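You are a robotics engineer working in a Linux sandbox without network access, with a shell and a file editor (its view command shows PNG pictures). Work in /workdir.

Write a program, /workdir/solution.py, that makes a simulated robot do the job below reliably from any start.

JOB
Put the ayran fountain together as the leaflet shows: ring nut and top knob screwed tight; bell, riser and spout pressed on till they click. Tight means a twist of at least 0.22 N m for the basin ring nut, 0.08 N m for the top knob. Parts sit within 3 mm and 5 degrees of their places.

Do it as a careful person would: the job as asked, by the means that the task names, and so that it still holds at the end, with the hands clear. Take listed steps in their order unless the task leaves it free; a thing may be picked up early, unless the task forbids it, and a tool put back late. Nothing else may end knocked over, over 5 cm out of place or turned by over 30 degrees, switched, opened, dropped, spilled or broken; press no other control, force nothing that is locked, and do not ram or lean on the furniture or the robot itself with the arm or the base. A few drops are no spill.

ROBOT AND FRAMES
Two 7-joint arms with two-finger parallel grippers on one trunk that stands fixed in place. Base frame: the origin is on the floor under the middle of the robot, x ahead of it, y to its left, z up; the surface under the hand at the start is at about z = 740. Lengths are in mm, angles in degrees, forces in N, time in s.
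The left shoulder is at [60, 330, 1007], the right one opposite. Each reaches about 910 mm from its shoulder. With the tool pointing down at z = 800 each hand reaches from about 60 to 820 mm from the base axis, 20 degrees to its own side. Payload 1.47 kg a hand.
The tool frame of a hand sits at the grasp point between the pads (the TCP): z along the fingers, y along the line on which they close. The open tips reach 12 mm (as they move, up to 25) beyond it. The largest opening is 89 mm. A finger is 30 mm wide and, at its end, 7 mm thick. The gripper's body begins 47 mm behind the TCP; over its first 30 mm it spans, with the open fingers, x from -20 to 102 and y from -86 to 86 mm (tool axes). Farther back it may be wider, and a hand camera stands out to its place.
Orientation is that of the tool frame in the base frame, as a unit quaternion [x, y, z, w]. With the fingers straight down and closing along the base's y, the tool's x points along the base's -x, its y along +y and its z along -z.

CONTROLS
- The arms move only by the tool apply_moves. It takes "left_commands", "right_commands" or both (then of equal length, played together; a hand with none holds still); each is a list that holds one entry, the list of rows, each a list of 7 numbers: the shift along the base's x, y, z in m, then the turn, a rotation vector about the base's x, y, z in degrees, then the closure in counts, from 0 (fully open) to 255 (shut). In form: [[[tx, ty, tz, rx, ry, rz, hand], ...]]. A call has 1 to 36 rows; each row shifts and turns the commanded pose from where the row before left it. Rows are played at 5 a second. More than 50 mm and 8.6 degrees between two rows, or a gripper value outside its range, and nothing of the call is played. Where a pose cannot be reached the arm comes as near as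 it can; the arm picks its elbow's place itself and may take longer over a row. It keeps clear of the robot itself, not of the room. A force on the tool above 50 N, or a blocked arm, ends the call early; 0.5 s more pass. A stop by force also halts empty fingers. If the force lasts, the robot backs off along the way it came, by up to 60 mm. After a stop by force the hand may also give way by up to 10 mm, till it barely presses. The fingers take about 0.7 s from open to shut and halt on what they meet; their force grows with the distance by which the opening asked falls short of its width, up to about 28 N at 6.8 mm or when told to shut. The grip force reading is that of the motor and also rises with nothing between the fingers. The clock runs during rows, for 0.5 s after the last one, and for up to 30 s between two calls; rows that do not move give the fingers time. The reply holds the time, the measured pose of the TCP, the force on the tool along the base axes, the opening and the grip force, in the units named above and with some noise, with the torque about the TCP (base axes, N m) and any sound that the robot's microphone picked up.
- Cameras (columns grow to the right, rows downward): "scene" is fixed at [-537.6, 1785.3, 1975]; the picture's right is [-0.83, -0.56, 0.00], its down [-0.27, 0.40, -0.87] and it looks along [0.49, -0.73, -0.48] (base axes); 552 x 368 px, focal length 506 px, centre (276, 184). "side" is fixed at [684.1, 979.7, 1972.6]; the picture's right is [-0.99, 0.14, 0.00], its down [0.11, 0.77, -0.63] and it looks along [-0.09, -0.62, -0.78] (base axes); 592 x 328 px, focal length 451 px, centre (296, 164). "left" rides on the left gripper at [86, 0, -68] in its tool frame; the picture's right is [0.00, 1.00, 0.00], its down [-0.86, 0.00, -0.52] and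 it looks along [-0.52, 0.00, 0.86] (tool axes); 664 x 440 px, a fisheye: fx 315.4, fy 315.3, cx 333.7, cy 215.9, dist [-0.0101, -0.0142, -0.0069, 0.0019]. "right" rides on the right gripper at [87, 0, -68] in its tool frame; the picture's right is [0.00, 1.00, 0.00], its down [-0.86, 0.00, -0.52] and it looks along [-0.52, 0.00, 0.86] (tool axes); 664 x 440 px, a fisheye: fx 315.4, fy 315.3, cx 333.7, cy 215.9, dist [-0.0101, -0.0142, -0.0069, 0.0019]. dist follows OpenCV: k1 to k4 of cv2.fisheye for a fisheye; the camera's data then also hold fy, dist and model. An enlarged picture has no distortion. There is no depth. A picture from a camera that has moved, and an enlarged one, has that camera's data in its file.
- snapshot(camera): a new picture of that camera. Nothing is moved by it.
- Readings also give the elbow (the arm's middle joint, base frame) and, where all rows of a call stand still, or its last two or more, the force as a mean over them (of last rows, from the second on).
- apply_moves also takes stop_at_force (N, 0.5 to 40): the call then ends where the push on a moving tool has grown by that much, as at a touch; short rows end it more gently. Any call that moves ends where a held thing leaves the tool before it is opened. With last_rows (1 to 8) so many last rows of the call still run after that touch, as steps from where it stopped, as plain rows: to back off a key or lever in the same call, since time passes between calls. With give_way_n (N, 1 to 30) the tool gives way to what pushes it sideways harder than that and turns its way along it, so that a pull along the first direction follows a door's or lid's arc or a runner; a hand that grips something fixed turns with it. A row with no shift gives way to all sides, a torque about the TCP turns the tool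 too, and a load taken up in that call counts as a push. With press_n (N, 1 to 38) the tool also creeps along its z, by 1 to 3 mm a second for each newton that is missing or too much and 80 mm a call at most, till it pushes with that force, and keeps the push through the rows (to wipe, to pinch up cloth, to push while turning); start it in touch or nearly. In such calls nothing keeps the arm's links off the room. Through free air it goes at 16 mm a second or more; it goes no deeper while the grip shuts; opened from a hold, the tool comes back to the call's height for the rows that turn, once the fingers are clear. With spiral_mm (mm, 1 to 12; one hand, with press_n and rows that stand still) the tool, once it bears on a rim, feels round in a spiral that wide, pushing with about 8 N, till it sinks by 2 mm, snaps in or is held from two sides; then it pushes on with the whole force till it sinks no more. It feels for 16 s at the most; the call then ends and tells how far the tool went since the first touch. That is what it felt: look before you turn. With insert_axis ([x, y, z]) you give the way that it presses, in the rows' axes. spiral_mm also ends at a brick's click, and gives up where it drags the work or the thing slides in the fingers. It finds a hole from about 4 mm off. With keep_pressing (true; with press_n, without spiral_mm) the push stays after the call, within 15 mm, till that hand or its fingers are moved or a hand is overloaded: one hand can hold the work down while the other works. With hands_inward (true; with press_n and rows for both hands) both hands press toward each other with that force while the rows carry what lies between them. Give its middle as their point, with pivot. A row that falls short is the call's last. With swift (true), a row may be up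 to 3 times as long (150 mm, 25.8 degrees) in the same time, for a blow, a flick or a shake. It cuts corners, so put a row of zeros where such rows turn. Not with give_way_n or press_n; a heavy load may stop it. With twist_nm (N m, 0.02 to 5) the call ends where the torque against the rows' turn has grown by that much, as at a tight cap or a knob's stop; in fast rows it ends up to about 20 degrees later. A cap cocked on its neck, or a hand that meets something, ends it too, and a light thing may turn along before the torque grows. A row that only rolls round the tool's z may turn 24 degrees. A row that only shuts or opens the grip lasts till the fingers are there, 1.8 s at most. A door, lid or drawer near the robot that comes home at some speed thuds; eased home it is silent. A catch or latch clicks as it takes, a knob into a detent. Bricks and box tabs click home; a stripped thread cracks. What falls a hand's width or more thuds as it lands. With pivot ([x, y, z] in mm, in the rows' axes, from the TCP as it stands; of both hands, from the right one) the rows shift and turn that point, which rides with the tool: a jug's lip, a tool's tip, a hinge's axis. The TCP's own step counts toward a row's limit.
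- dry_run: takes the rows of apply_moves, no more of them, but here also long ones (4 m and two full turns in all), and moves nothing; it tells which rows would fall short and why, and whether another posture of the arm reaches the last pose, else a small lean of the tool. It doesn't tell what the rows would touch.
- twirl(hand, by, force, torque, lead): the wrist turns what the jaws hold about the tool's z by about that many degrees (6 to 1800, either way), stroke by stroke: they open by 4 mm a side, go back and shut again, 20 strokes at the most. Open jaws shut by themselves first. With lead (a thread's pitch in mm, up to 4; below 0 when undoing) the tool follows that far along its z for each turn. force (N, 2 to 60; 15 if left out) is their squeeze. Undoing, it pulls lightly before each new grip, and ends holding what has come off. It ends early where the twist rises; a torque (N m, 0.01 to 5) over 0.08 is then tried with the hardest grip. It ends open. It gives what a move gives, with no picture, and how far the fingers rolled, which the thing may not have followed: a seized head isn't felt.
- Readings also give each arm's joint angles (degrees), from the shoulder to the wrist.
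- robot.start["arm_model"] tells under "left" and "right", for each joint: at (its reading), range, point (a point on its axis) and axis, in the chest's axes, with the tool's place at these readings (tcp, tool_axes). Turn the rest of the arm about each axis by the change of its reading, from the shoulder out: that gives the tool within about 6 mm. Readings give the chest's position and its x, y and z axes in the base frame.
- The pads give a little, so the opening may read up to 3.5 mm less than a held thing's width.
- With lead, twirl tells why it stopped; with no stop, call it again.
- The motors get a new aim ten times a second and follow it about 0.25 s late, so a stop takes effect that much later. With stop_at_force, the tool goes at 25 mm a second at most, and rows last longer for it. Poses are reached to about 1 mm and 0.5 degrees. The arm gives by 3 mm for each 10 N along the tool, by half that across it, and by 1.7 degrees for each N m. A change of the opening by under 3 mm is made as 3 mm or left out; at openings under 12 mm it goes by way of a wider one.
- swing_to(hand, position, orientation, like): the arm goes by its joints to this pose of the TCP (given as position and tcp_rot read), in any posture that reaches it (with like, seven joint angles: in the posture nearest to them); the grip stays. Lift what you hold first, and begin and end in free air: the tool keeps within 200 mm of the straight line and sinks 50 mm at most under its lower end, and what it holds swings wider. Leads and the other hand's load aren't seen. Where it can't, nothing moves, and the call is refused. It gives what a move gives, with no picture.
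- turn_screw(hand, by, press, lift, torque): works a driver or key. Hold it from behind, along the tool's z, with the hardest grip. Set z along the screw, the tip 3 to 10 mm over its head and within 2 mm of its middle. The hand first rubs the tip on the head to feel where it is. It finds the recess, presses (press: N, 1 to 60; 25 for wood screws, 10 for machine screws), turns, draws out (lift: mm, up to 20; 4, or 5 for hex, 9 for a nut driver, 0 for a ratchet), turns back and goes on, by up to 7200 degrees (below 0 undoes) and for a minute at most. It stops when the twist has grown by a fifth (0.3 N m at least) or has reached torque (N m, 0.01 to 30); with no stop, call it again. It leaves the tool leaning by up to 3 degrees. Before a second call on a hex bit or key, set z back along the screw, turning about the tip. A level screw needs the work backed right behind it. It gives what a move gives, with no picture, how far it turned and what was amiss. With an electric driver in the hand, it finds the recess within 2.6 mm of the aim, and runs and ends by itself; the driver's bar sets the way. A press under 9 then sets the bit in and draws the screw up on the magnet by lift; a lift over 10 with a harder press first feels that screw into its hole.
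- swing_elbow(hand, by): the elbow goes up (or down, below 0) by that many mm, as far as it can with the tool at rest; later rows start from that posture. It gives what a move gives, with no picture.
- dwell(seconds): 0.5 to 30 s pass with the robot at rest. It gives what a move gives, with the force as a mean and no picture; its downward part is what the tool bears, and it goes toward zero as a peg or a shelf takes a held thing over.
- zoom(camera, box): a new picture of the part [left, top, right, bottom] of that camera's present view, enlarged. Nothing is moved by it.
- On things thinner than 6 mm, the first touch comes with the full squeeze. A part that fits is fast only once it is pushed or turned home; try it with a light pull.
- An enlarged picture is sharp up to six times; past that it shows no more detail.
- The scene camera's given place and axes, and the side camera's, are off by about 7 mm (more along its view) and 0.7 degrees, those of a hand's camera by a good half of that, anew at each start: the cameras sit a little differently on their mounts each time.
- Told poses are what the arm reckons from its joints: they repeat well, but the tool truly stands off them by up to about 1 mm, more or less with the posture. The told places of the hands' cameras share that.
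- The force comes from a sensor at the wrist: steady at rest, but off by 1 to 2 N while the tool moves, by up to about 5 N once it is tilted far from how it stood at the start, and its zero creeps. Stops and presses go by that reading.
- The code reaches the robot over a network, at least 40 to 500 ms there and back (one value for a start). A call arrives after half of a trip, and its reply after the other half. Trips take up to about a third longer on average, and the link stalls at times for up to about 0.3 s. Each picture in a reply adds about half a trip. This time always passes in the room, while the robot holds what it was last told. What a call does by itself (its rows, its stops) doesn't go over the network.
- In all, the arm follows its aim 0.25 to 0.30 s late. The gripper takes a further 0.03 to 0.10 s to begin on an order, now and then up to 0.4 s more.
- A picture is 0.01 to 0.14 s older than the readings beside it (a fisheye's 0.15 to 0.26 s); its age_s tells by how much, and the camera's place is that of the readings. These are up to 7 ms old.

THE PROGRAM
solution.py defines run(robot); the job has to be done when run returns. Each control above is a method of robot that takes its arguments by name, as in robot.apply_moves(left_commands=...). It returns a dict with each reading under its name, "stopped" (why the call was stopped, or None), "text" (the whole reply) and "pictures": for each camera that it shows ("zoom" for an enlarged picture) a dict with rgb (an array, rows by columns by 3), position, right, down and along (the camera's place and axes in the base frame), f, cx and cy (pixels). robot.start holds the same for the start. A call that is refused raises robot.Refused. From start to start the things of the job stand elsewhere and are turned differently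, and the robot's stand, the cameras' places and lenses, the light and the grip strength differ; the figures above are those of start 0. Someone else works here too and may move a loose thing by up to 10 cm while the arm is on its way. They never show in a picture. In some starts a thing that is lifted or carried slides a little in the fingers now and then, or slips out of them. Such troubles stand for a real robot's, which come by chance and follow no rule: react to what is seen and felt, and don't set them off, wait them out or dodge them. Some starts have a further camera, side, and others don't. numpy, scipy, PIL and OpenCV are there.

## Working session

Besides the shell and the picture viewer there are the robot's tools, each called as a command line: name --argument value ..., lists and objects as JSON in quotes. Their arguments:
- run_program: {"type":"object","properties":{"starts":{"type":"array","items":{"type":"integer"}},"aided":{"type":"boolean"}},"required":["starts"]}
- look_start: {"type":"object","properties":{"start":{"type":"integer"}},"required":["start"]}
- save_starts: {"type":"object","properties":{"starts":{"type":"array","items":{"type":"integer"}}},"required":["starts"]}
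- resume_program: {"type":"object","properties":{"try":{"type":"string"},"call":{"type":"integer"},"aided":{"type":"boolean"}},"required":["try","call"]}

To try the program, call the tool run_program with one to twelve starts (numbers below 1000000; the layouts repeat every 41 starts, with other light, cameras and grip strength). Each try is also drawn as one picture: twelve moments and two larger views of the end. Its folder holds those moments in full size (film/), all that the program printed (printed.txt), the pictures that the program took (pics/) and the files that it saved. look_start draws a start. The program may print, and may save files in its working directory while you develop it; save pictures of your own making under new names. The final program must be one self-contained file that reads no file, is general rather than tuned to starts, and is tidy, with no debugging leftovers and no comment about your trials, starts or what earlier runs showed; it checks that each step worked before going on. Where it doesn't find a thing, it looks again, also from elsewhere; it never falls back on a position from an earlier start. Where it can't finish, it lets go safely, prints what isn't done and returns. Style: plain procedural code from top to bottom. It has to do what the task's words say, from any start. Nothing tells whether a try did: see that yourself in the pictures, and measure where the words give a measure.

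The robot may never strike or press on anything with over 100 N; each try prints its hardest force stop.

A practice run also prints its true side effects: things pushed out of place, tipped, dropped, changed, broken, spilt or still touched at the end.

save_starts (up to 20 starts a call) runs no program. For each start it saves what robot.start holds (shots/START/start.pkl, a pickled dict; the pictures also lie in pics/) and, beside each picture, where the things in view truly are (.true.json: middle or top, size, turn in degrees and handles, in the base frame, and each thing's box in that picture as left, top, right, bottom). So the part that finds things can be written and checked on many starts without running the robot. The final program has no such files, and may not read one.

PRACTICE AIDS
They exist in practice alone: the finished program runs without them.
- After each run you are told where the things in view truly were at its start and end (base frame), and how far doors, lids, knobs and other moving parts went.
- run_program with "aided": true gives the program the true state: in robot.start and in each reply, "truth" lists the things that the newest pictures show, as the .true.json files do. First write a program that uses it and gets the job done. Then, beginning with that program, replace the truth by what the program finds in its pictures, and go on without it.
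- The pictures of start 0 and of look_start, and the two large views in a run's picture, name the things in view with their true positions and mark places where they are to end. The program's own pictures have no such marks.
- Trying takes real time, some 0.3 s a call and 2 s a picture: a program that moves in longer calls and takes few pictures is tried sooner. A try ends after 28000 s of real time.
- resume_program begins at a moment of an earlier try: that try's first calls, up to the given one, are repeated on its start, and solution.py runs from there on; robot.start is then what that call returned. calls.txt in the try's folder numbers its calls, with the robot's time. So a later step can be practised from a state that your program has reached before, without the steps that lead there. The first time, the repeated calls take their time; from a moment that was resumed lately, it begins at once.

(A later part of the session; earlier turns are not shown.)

```bash
cd /workdir; ls; wc -l src/*.py; cat src/10_const.py src/20_geom.py src/30_motion.py
```

```text
pics
runs
shots
solution.py
src
start0
tools
  111 src/10_const.py
   82 src/20_geom.py
  126 src/30_motion.py
  222 src/40_vision.py
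   50 src/50_camera.py
  225 src/60_plan.py
  245 src/70_handle.py
  109 src/75_survey.py
  160 src/80_build.py
  125 src/xlib.py
 1455 total
"""Put the ayran fountain together as its leaflet shows.

The parts are found and measured by fitting their outlines to the pictures of the
hand cameras.  The left hand builds; the right hand fetches what the left cannot
reach and turns the parts that lie on their sides.  Lengths are in mm, angles in
degrees, forces in N, and a pose is a 4 x 4 matrix in the robot's base frame.
"""
from itertools import product
from types import SimpleNamespace

import cv2
import numpy as np
from scipy.spatial import cKDTree
from scipy.spatial.transform import Rotation

TABLE = 740.0
X, Y, Z = np.eye(3)
BUILDER, HELPER = "left", "right"
SIDE = {"left": 1, "right": -1}

# ---------------------------------------------------------------- the things
# The leaflet's origin is the middle of its lower edge; its sheet leans back along this direction.
UP_THE_SHEET = np.array([np.sin(0.5), 0, np.cos(0.5)])

# A thing's z axis is the fountain's axis and its origin the middle of its underside.
# "profile" is its half section as (radius, height); "rods" are (from, to, radius),
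# repeated "fold" times round the axis; a rod without thickness is a plain edge.
# "grip" is the thickness between the pads and the stretch of the axis that they may cover.
# "seat" is the height of the underside in the finished fountain, "host" the part that takes
# it, and "entry" how far above its seat it meets that part.  "lying" is the tilt of the axis
# and the height of the origin for a part on its side, and "share" the height up to which the
# helper's fingers may cover it when they hand it over.
THINGS = {
    "base": dict(
        profile=[(0, 0), (85, 0), (85, 48), (83, 50), (74, 50), (74, 59), (66, 59), (66, 50),
                 (14, 50), (14, 78.4), (12.2, 82.4), (3.5, 82.4), (3.5, 96), (0, 96)],
        colour="blue", grip=(28, 61, 78), seat=0),
    "shaft": dict(
        profile=[(0, 82), (2.9, 82), (2.9, 95.5), (0, 95.5)],
        rods=[((2.8, -2.5, 96), (2.8, 2.5, 96), 0), ((3, -2.5, 82.5), (3, 2.5, 82.5), 0),
              ((2.8, 2.8, 83), (2.8, 2.8, 95), 0)],
        fold=4),
    "gasket": dict(
        profile=[(15.8, 0), (26, 0), (26, 9), (15.8, 9), (14.6, 7.8), (14.6, 1.2)],
        colour="red", grip=(52, 0, 9), seat=50, host="base", entry=32.4),
    "basin": dict(
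        profile=[(15, 0), (82, 0), (104.5, 60.4), (101.5, 60.4), (80.3, 3.5), (15, 3.5)],
        colour="copper", grip=(4, 0, 60), seat=59, host="base", entry=23.4),
    "ring nut": dict(
        profile=[(15.5, 0), (20.1, 0), (20.4, 0.3), (20.4, 15.6), (20.1, 15.9), (15.5, 15.9), (14.5, 14.9), (14.5, 1)],
        lobes=(12, 0.55), colour="black", grip=(42.6, 1, 15.7), seat=62.5, host="base", entry=20, thread=(6, 0.3)),
    "impeller": dict(
        profile=[(0, 0), (8.5, 0), (8.5, 17), (7.5, 18), (0, 18)],
        rods=[((3.4, -3.4, 18.1), (3.4, 3.4, 18.1), 0), ((19, -1.5, 8.7), (19, 1.5, 8.7), 0),
              ((9, 1.5, 8.7), (19, 1.5, 8.7), 0), ((9, -1.5, 8.7), (19, -1.5, 8.7), 0)],
        fold=4, colour="green", grip=(17, 8.7, 17), seat=82.5, host="base", entry=13.5),
    "bell": dict(
        profile=[(22, 0), (26.5, 0), (26.5, 45), (13, 45), (13, 61), (10, 61), (8.6, 59.6),
                 (8.6, 45), (0, 45), (0, 42), (22, 42)],
        colour="grey", grip=(26, 45, 61), seat=62.5, host="impeller", entry=38, clicks=True),
    "riser": dict(
        profile=[(6.9, 0), (7.2, 0), (8.3, 1.5), (8.3, 32), (14.5, 32), (14.5, 36), (8.3, 36), (8.3, 90),
                 (7.2, 92), (6.9, 92)],
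        colour="grey", grip=(16.4, 36, 72), seat=108, host="bell", entry=16, clicks=True,
        lying=(96.5, 18.2), share=29),
    "dish": dict(
        profile=[(8.9, 0), (35.7, 0), (55.5, 21.5), (53, 21.5), (34.5, 2.5), (12.5, 2.5), (12.5, 31.6),
                 (10.1, 31.6), (8.9, 30.4)],
        colour="copper", grip=(25, 9, 31), seat=144, host="riser", entry=56),
    "spout": dict(
        profile=[(9.9, 0), (14, 0), (14, 24), (12, 26), (3, 26), (3, 34.5), (2, 36), (0, 36), (0, 14),
                 (8.6, 14), (8.6, 1.3)],
        rods=[((0, 14, 21.2), (0, 24.5, 27.2), 3.9), ((0, 26, 27.8), (0, 36.3, 24.6), 3.9),
              ((0, 38.6, 21), (0, 41, 10), 3.9)],
        fold=2, colour="brass", grip=(28, 0, 26), seat=186, host="riser", entry=14, clicks=True,
        lying=(90, 14), share=10),
    "knob": dict(
        profile=[(4.3, 0), (10.1, 0), (10.6, 0.5), (10.6, 11.5), (10.5, 16), (7, 21), (3, 24.1), (2, 28), (0, 28),
                 (0, 10), (3.3, 10), (3.3, 1)],
        lobes=(10, 0.4), colour="brass", grip=(22.8, 0, 12), seat=212, host="spout", entry=10, thread=(6, 0.12),
        lying=(90, 11.3), share=5),
    "stand": dict(
        profile=[(0, 3), (14, 3), (14, 21), (10.2, 21), (9.2, 20), (9.2, 4), (0, 4)],
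        rods=[((35, -35, 3), (35, 0, 3), 0), ((35, 0, 3), (35, 35, 3), 0)],
        fold=4, colour="grey"),
    "leaflet": dict(
        profile=[],
        rods=[(w * UP_THE_SHEET - 210 * Y, w * UP_THE_SHEET + 210 * Y, 0) for w in (0, 7, 95)]
        + [(y * Y, y * Y + 150 * UP_THE_SHEET, 0) for y in (-210, -201, -100.5, 0, 100.5, 201, 210)]),
}
ORDER = ["gasket", "basin", "ring nut", "impeller", "bell", "riser", "dish", "spout", "knob"]
SEARCH_ORDER = ["leaflet", "base", "basin", "dish", "gasket", "impeller", "spout", "knob", "ring nut", "stand",
                "bell", "riser"]
LOOKOUTS = [(HELPER, 570, -80), (HELPER, 570, -330), (BUILDER, 570, 80), (BUILDER, 570, 330),
            (BUILDER, 440, 200), (BUILDER, 640, 220), (HELPER, 440, -200), (HELPER, 640, -220)]
FAIR, SURE = 0.3, 0.55
HUES = {"red": 2, "copper": 18, "brass": 41, "green": 133, "blue": 219}

# Straight stretches of the open fingers' outline as the hand's own camera sees it (tool frame).
FINGER_EDGES = [((9.2, 44.6, 11.38), (-9.5, 44.6, 11.38)), ((-15.2, 44.6, 4.9), (-15.2, 44.6, -23.7)),
                ((13, 51.5, 12.2), (13, 48, 12.2)), ((15, 51.8, 7.7), (15, 51.8, -4.7)),
                ((8, 58, -2.4), (8, 58, -22.5)), ((7, 65.78, -34.8), (7, 71.81, -40.99))]
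OPEN = 88.8

job = SimpleNamespace()


class Trouble(Exception):
    """A step did not go as planned."""


# ------------------------------------------------------------------ geometry
def unit(v):
    return v / np.linalg.norm(v, axis=-1, keepdims=True)


def dot(a, b):
    return (a * b).sum(-1, keepdims=True)


def pose(position=(0, 0, 0), axes=np.eye(3)):
    result = np.eye(4)
    result[:3, :3], result[:3, 3] = axes, position
    return result


def turn(axis, degrees):
    return pose(axes=Rotation.from_rotvec(np.multiply(axis, degrees), degrees=True).as_matrix())


def aimed(position, z, x):
    """The pose with this z axis and its x axis as near to x as can be."""
    z = unit(np.asarray(z, float))
    x = unit(x - z * (x @ z))
    return pose(position, np.c_[x, np.cross(z, x), z])


def inverse(frame):
    return pose(-frame[:3, 3] @ frame[:3, :3], frame[:3, :3].T)


def carry(frame, points):
    """Points given in a frame (or in each of a stack of frames), in the frame's parent."""
    return np.asarray(points) @ np.swapaxes(frame[..., :3, :3], -1, -2) + (
        frame[:3, 3] if frame.ndim == 2 else frame[:, None, :3, 3])


def shifted(frame, shift):
    return pose(shift) @ frame


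def apart(a, b):
    return np.linalg.norm(a[:3, 3] - b[:3, 3])


def turn_between(a, b):
    """The rotation vector that takes pose a's axes to pose b's."""
    return Rotation.from_matrix(b[:3, :3] @ a[:3, :3].T).as_rotvec(degrees=True)


def angle(a, b):
    return np.degrees(np.arccos(np.clip(dot(a, b)[..., 0], -1, 1)))


def heading(v):
    return np.degrees(np.arctan2(v[1], v[0]))


def height(name):
    return max((z for _, z in THINGS[name]["profile"]), default=0)


def middle(name, frame):
    return carry(frame, Z * height(name) / 2)


def rods_of(name):
    fold = THINGS[name].get("fold", 1)
    return [(carry(turn(Z, 360 * k / fold), a), carry(turn(Z, 360 * k / fold), b), radius)
            for k in range(fold) for a, b, radius in THINGS[name].get("rods", [])]


def resting(name, spot, yaw, lying):
    """The pose of a thing that stands or lies on the spot with its middle over it."""
    tilt, rise = THINGS[name]["lying"] if lying else (0, 0)
    frame = turn(Z, yaw) @ turn(Y, tilt)
    return shifted(frame, [*(spot[:2] - middle(name, frame)[:2]), spot[2] + rise])


def lies(frame):
    return abs(frame[2, 2]) < 0.5


# ------------------------------------------------------------------ the arms
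def call(control, **arguments):
    reply = getattr(job.robot, control)(**arguments)
    if "left_position" in reply:
        job.reading = reply
    return reply


def tool(hand):
    return pose(job.reading[hand + "_position"], Rotation.from_quat(job.reading[hand + "_tcp_rot"]).as_matrix())


def width(hand):
    return job.reading[hand + "_gripper_width"]


def tip(opening):
    """How far the finger tips reach beyond the TCP."""
    return np.sqrt(50 ** 2 - (opening / 2 - 11) ** 2) - 25


def hand_boxes(opening):
    """The hand as boxes (low corner, high corner) in its tool frame."""
    inner, end = opening / 2, tip(opening)
    knuckle = 53 + 0.37 * opening
    finger = [((-15, inner, end - 42), (15, inner + 7.5, end)), ((-8, inner, end - 45), (8, inner + 14, end - 11)),
              ((-14, inner, end - 62), (14, inner + 22, end - 39)), ((-8, inner, end - 95), (8, knuckle, end - 56))]
    mirrored = [((a[0], -b[1], a[2]), (b[0], -a[1], b[2])) for a, b in finger]
    body = [((-24, -51, -90), (24, 51, -47)), ((-38, -51, -185), (38, 51, -90)), ((-48, -51, -260), (48, 51, -185)),
            ((-56, -20, -120), (-30, 20, -83)), ((40, -14, -100), (106, 14, -66))]
    return np.array(finger + mirrored + body, float)


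def posture(hand, positions, along):
    """The elbow-up arm that has its TCP at these positions and its tool along these directions.

    Returns the wrist, its distance from the shoulder, the forearm's direction, and the
    direction across the tool from which the last joint counts its roll.
    """
    flange = positions - 247 * along - job.shoulder[hand]
    forearm = unit(flange * (1, 1, 0))
    for _ in range(4):
        outward = unit(forearm - along * dot(forearm, along))
        wrist = flange - 76 * outward
        stretch = np.linalg.norm(wrist, axis=-1, keepdims=True)
        dip = np.arccos(np.clip((stretch ** 2 + 351.2 ** 2 - 297.7 ** 2) / (2 * stretch * 351.2), -1, 1)) + 0.222
        line = wrist / stretch
        forearm = line * np.cos(dip) - unit(Z - line * line[..., 2:]) * np.sin(dip)
    return wrist + job.shoulder[hand], stretch[..., 0], forearm, outward


def roll_of(hand, frames):
    outward = posture(hand, frames[..., :3, 3], frames[..., :3, 2])[3]
    return np.degrees(np.arctan2(dot(outward, frames[..., :3, 1]), dot(outward, frames[..., :3, 0])))[..., 0]


def strain(hand, frames):
    """How near the poses bring the arm to its limits; it cannot be relied on from 1 up."""
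    _, stretch, forearm, _ = posture(hand, frames[..., :3, 3], frames[..., :3, 2])
    bend = angle(forearm, frames[..., :3, 2])
    nearness = [(stretch - 590) / 50, (260 - stretch) / 50, (40 - bend) / 20, (bend - 105) / 20,
                (np.abs(roll_of(hand, frames)) - 105) / 40]
    return np.clip(np.max(nearness, axis=0), 0, None)


def rolled(hand, position, along, roll):
    """The tool pose with the last joint at about this roll; at 0 the camera is on the far side."""
    return aimed(position, along, posture(hand, position, along)[3]) @ turn(Z, -roll)


def glide(hand, start, goal, first_roll):
    """Poses along a straight line, turning the way that the last joint allows."""
    last_roll = roll_of(hand, goal)
    span = max(np.linalg.norm(goal[:3, 3] - start[:3, 3]) / 28,
               (abs(last_roll - first_roll) + angle(start[:3, 2], goal[:3, 2])) / 5)
    parts = np.linspace(0, 1, int(span) + 3)[1:]
    parts = 0.5 * parts + 0.25 * (1 - np.cos(np.pi * parts))
    blends = [start + t * (goal - start) for t in parts]
    return [rolled(hand, blend[:3, 3], unit(blend[:3, 2]), first_roll + t * (last_roll - first_roll))
            for t, blend in zip(parts, blends)]


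def present_roll(hand):
    joint = job.reading[hand + "_joint angles"][6] * SIDE[hand]
    roll = roll_of(hand, tool(hand))
    return roll + 360 * round((joint - roll) / 360)


def rows_through(hand, frames, longest=40):
    rows = []
    for a, b in zip([tool(hand), *frames], frames):
        shift, rotation = b[:3, 3] - a[:3, 3], turn_between(a, b)
        count = int(max(np.linalg.norm(shift) / longest, np.linalg.norm(rotation) / 8.4)) + 1
        rows += [[*(shift / 1000 / count), *(rotation / count)]] * count
    return rows


def play(hand, rows, rest=0, **options):
    """Play rows of shift and turn, then rest for some rows; returns the last reply."""
    rows = [[*map(float, row), job.closure[hand]] for row in rows + [[0] * 6] * rest]
    for first in range(0, len(rows), 36):
        reply = call("apply_moves", **{hand + "_commands": [rows[first:first + 36]]}, **options)
        if reply["stopped"]:
            break
    return reply


def line(hand, goal, step=20, rest=1, **options):
    return play(hand, rows_through(hand, [goal], step), rest, **options)


def settle(hand, goal, tolerance=0.45):
    """Work the last bit of error out of the tool's pose; the joints stick a little."""
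    for _ in range(5):
        error = np.r_[goal[:3, 3] - tool(hand)[:3, 3], turn_between(tool(hand), goal)]
        if np.linalg.norm(error * (1, 1, 0.5, 0.6, 0.6, 0.2)) < tolerance:
            return
        play(hand, [list(0.7 * error * (1e-3, 1e-3, 1e-3, 1, 1, 1))], 2)


def set_opening(hand, opening):
    job.closure[hand] = int(np.clip(round((OPEN - opening) / 0.349), 0, 255))
    play(hand, [], 1)
    return width(hand)
```

```bash
cd /workdir; cat src/40_vision.py src/50_camera.py
```

```text
# ----------------------------------------------------------- outline fitting
def solid_of(profile):
    """The half section as a bitmap of 8 cells a millimetre, a little shrunk."""
    corners = np.round(np.array(profile, float) * 8).astype(np.int32)
    radius, top = corners.max(0) + 3
    bitmap = cv2.fillPoly(np.zeros((top + 1, radius), np.uint8), [corners + (0, 1)], 1)
    return cv2.erode(bitmap, np.ones((3, 3), np.uint8))[1:]


def model_of(name):
    if name not in job.models:
        profile = THINGS[name]["profile"]
        job.models[name] = dict(profile=profile, rods=rods_of(name), solid=solid_of(profile) if profile else None,
                                lobes=THINGS[name].get("lobes", (0, 0)), pivot=Z * height(name) / 2)
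    return job.models[name]


def behind_solid(solid, points, eye):
    """Which points a body of revolution hides from the eye, all in the body's frame."""
    top, radius = np.array(solid.shape) / 8
    bound, rays = np.hypot(top / 2, radius), unit(eye - points)
    nearest = dot(Z * top / 2 - points, rays)
    result = np.linalg.norm(points + rays * nearest - Z * top / 2, axis=1) < bound
    along = np.maximum(nearest[result] - bound, 0) + np.cumsum(np.linspace(0.35, max(0.35, bound / 35), 140))
    samples = points[result, None] + rays[result, None] * along[..., None]
    row = np.round(samples[..., 2] * 8).astype(int)
    column = np.round(np.hypot(samples[..., 0], samples[..., 1]) * 8).astype(int)
    result[result] = solid[np.clip(row, -1, solid.shape[0] - 1), np.minimum(column, solid.shape[1] - 1)].any(1)
    return result


def behind_box(low, high, points, eye):
    """Which points a box hides from the eye, all in the box's frame."""
    span = eye - points + 1e-9
    ends = np.stack([(low - points) / span, (high - points) / span])
    enter, leave = ends.min(0).max(1), ends.max(0).min(1)
    return (enter < leave) & (leave > 0) & (enter < 1)


def hidden(view, points):
    """Which points (base frame) the hands and what else stands in the view hide."""
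    result = np.zeros(len(points), bool)
    for tool, boxes in view["hands"]:
        local, eye = carry(inverse(tool), points), carry(inverse(tool), view["eye"])
        for low, high in boxes:
            result |= behind_box(low, high, local, eye)
    for name, frame in view["screens"]:
        back = inverse(frame)
        result |= behind_solid(model_of(name)["solid"], carry(back, points), carry(back, view["eye"]))
    return result


def outline(view, model, frame):
    """Points on the model's visible edges, and the edges' directions there (base frame)."""
    eye = carry(inverse(frame), view["eye"])
    points, tangents = [], []

    def add_line(a, b):
        count = int(np.clip(np.linalg.norm(b - a) / 1.5, 4, 24))
        points.append(a + np.linspace(0.1, 0.9, count)[:, None] * (b - a))
        tangents.append(np.tile(unit(b - a), (count, 1)))

    corners = np.array(model["profile"], float).reshape(-1, 2)
    sides = unit(np.roll(corners, -1, 0) - corners)
    for (r, z), (r1, z1), before, after in zip(corners, np.roll(corners, -1, 0), np.roll(sides, 1, 0), sides):
        if r == 0:
            continue
        count, depth = model["lobes"] if r > 0.9 * corners[:, 0].max() and z < 16 else (0, 0)
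        a = np.linspace(0, 2 * np.pi, int(np.clip(3 * r + 4 * count, 12, 70)), endpoint=False)[:, None]
        out, along = np.cos(a) * X + np.sin(a) * Y, np.cos(a) * Y - np.sin(a) * X
        ring = (r + depth * (1 + np.cos(count * a))) * out + z * Z
        facing = [dot(eye - ring, rise * out - spread * Z)[:, 0] > 0 for spread, rise in (before, after)]
        shows = (count > 0 or angle(before, after) > 42) | (facing[0] != facing[1])
        points.append(ring[shows])
        tangents.append(unit(r * along - depth * count * np.sin(count * a) * out)[shows])
        if r1 > 0 and z1 - z > 2:
            grazing = (r + (r1 - r) / (z1 - z) * (eye[2] - z)) / np.hypot(eye[0], eye[1])
            for side in (-1, 1) if abs(grazing) < 1 else ():
                b = np.arctan2(eye[1], eye[0]) + side * np.arccos(grazing)
                out = np.array([np.cos(b), np.sin(b), 0])
                crest = 1.7 * depth * (r == r1)
                add_line((r + crest) * out + z * Z, (r1 + crest) * out + z1 * Z)
    for a, b, radius in model["rods"]:
        for side in (-1, 1) if radius else (0,):
            aside = side * radius * unit(np.cross(b - a, eye - a))
            add_line(a + aside, b + aside)
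    points, tangents = np.vstack(points), np.vstack(tangents)
    if model["solid"] is not None:
        seen = ~behind_solid(model["solid"], points, eye)
        points, tangents = points[seen], tangents[seen]
    points, tangents = carry(frame, points * model.get("squash", 1)), tangents @ frame[:3, :3].T
    seen = ~hidden(view, points)
    return points[seen], tangents[seen]


def project(view, points):
    local = (points - view["eye"]) @ view["axes"]
    return view["centre"] + view["f"] * local[..., :2] / np.maximum(local[..., 2:], 1e-3)


def normals(view, points, tangents):
    along = unit(project(view, points + 0.1 * tangents) - project(view, points) + 1e-9)
    return np.c_[-along[:, 1], along[:, 0]]


def in_picture(view, pixels):
    return ((pixels > 4) & (pixels < np.array(view["rgb"].shape[1::-1]) - 5)).all(-1)


def edge_field(view, blur):
    """Per pixel, how clearly an edge runs there (0 to 1) times the phasor of twice its direction."""
    blur = round(max(1.0, blur), 1)
    if blur not in view["fields"]:
        image = cv2.GaussianBlur(view["rgb"].astype(np.float32), (0, 0), blur)
        gx, gy = (cv2.Sobel(image, cv2.CV_32F, *order, scale=blur / 8) for order in ((1, 0), (0, 1)))
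        field = (gx * gx - gy * gy).sum(2) + 2j * (gx * gy).sum(2)
        field /= np.abs(field) + 4 + 3 * np.median(np.abs(field))
        field[[0, -1]] = field[:, [0, -1]] = 0
        view["fields"][blur] = field.astype(np.complex64)
    return view["fields"][blur]


def match(view, points, tangents, shifts, blur):
    """For each shift of the outline, how well the picture's edges run along it (up to 1)."""
    field = edge_field(view, blur)
    normal = normals(view, points, tangents)
    phasor = ((normal[:, 0] - 1j * normal[:, 1]) ** 2).astype(np.complex64)
    local = ((points - view["eye"]) @ view["axes"]).astype(np.float32)
    local = local + (shifts @ view["axes"]).astype(np.float32)[:, None]
    scale = view["f"] / np.maximum(local[..., 2], 1)
    column, row = (np.clip(local[..., k] * scale + view["centre"][k] + 0.5, 0, field.shape[1 - k] - 1).astype(int)
                   for k in (0, 1))
    return (field[row, column] @ phasor).real / len(points)


def grid(first, second, reach, cell):
    """Shifts along two directions, out to the reach."""
    ticks = np.arange(-round(reach / cell), round(reach / cell) + 1) * cell
    a, b = (v.ravel() for v in np.meshgrid(ticks, ticks))
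    return (np.outer(a, first) + np.outer(b, second))[np.hypot(a, b) <= reach + cell / 2]


def scale_at(view, point):
    """Pixels a millimetre."""
    return view["f"] / max((point - view["eye"]) @ view["axes"][:, 2], 1)


def search(view, model, guesses, shifts, cell):
    """Each guess at its best shift, as (score, pose), the best first."""
    blur = 0.6 * cell * scale_at(view, carry(guesses[0], model["pivot"]))
    results = []
    for guess in guesses:
        points, tangents = outline(view, model, guess)
        if len(points) > 20:
            some = slice(None, None, len(points) // 130 + 1)
            scores = match(view, points[some], tangents[some], shifts, blur)
            results.append((scores.max(), shifted(guess, shifts[scores.argmax()])))
    return sorted(results, key=lambda result: -result[0])


def nearest_edges(view, pixels, normal, reach):
    """How far along each normal the most telling edge lies, in pixels, and how strong it is."""
    steps = np.arange(-reach - 1, reach + 1.01, 0.5)
    line = (pixels[:, None] + normal[:, None] * steps[:, None]).astype(np.float32)
    colours = cv2.remap(view["smooth"], line[..., 0], line[..., 1], cv2.INTER_LINEAR,
                        borderMode=cv2.BORDER_REPLICATE)
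    slope, steps = np.linalg.norm(colours[:, 4:] - colours[:, :-4], axis=2) / 2, steps[3:-3]
    before, here, after = slope[:, :-2], slope[:, 1:-1], slope[:, 2:]
    peaks = here * (here >= before) * (here >= after)
    k = np.arange(len(pixels)), (peaks / (peaks + 10) * np.exp(-0.5 * (steps / (0.6 * reach)) ** 2)).argmax(1)
    fine = 0.5 * (before[k] - after[k]) / np.minimum(before[k] - 2 * here[k] + after[k], -1e-6)
    return steps[k[1]] + 0.5 * np.clip(fine, -0.5, 0.5), peaks[k]


def refine(view, model, frame, axes, spread, slack):
    """Pull the model onto the picture's edges; returns (score, pose).

    spread is how far the pose may well be off along (mm) and about (degrees) the three
    axes, and slack how far from the model (mm) an edge is looked for at first.
    """
    spread = np.r_[spread[:3], np.radians(spread[3:])] + 1e-6
    scale = scale_at(view, carry(frame, model["pivot"]))
    moved = np.zeros(6)
    for reach in np.geomspace(max(3.0, slack * scale), 3.0, 7):
        points, tangents = outline(view, model, frame)
        seen = in_picture(view, project(view, points))
        if seen.sum() < 20:
            return 0.0, frame
        points, tangents, pivot = points[seen], tangents[seen], carry(frame, model["pivot"])
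        pixels, normal = project(view, points), normals(view, points, tangents)
        offset, strength = nearest_edges(view, pixels, normal, reach)
        weight = 0.5 * strength / (strength + 5) / (1 + (offset / (0.4 * reach)) ** 2) ** 2
        motions = [*axes.T, *(np.cross(axis, points - pivot) for axis in axes.T)]
        slopes = np.hstack([dot(project(view, points + 1e-3 * m) - pixels, normal) * 1e3 for m in motions])
        step = np.linalg.solve(slopes.T @ (slopes * weight[:, None]) + np.diag(spread ** -2),
                               slopes.T @ (weight * offset) - moved / spread ** 2)
        moved += step
        frame = pose(pivot + axes @ step[:3]) @ turn(axes @ step[3:], np.degrees(1)) @ pose(-pivot) @ frame
    points, tangents = outline(view, model, frame)
    seen = in_picture(view, project(view, points))
    if seen.sum() < 20:
        return 0.0, frame
    score = match(view, points[seen], tangents[seen], np.zeros((1, 3)), 0.15 * scale)[0]
    return score * min(1.0, 2 * seen.mean()), frame


def locate(view, model, guesses, axes, reach, spread, cell=1.0):
    """Search round the guesses in the plane of the first two axes, then refine; returns (score, pose)."""
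    first, second = axes.T[:2]
    lobes = model["lobes"][0]
    spins = [turn(Z, 90 * k / lobes) for k in range(4)] if lobes else [pose()]
    fits = []
    for _, rough in search(view, model, guesses, grid(first, second, reach, cell), cell)[:3]:
        nearby = grid(first, second, 4 * cell, cell / 2)
        for _, fine in search(view, model, [rough @ spin for spin in spins], nearby, cell / 2)[:1]:
            score, fit = refine(view, model, fine, axes, spread, cell)
            fits.append((score, aimed(fit[:3, 3], fit[:3, 2], rough[:3, 0]) if lobes else fit))
    return best_of(fits)


def best_of(fits):
    return max(fits, key=lambda fit: fit[0], default=(0.0, None))
# ---------------------------------------------------------- the hand cameras
def told_camera(picture):
    axes = np.c_[picture["right"], picture["down"], picture["along"]]
    return pose(picture["position"], Rotation.from_matrix(axes).as_matrix())


def picture_of(hand, points, margin, screens=()):
    """An enlarged picture that covers the points (base frame) and a margin round them, ready for fitting."""
    lens = job.lens[hand]
    local = carry(inverse(tool(hand) @ job.camera[hand]), points)
    off_axis = np.hypot(local[:, :1], local[:, 1:2]) + 1e-9
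    pixels = (lens["cx"], lens["cy"]) + lens["f"] * np.arctan2(off_axis, local[:, 2:]) * local[:, :2] / off_axis
    size = lens["rgb"].shape[1::-1]
    border = lens["f"] * margin / np.linalg.norm(local, axis=1, keepdims=True)
    low = np.clip((pixels - border).min(0), 0, np.subtract(size, 40))
    high = np.clip((pixels + border).max(0), low + 40, size)
    picture = call("zoom", camera=hand, box=[int(v) for v in (*low, *high)])["pictures"]["zoom"]
    camera = tool(hand) @ job.camera[hand]
    rgb = np.ascontiguousarray(picture["rgb"], np.uint8)
    hands = [(tool(h), hand_boxes(width(h))[:-1 if h == hand else None]) for h in (BUILDER, HELPER)]
    return dict(rgb=rgb, smooth=cv2.GaussianBlur(rgb.astype(np.float32), (0, 0), 1.2), fields={},
                eye=camera[:3, 3], axes=camera[:3, :3], f=picture["f"], hands=hands,
                centre=np.array([picture["cx"], picture["cy"]]) - 0.5, screens=list(screens))


def calibrate(hand):
    """Measure how the camera sits on the hand, from the outline of the open fingers."""
    edges = [(np.multiply(a, (1, side, 1)), np.multiply(b, (1, side, 1)), 0)
             for a, b in FINGER_EDGES for side in (-1, 1)]
    fingers = dict(profile=[], rods=edges, solid=None, lobes=(0, 0), pivot=np.zeros(3))
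    job.camera[hand] = job.told_mount[hand]
    view = picture_of(hand, carry(tool(hand), [(20, y, z) for y, z in ((-75, -30), (75, -30), (0, 15), (0, -55))]), 0)
    view["hands"] = []
    guesses = [shifted(tool(hand), depth * view["axes"][:, 2]) for depth in np.arange(-20, 20.1, 1.25)]
    score, seen = locate(view, fingers, guesses, view["axes"], 9, (3, 3, 3, 0.7, 0.7, 0.7), 0.7)
    job.camera[hand] = inverse(seen) @ tool(hand) @ job.told_mount[hand]
    return score


def begin(robot):
    job.robot, job.reading = robot, robot.start
    job.models, job.lens, job.told_mount, job.camera, job.shoulder = {}, {}, {}, {}, {}
    job.clouds, job.at, job.held, job.built = {}, {}, {}, ["base"]
    job.closure, job.zone, job.blocked = {BUILDER: 0, HELPER: 0}, None, []
    for hand in (BUILDER, HELPER):
        job.shoulder[hand] = np.add(robot.start["chest position"], robot.start["arm_model"][hand]["point"][0])
        job.lens[hand] = robot.start["pictures"][hand]
        job.camera[hand] = job.told_mount[hand] = inverse(tool(hand)) @ told_camera(job.lens[hand])
```

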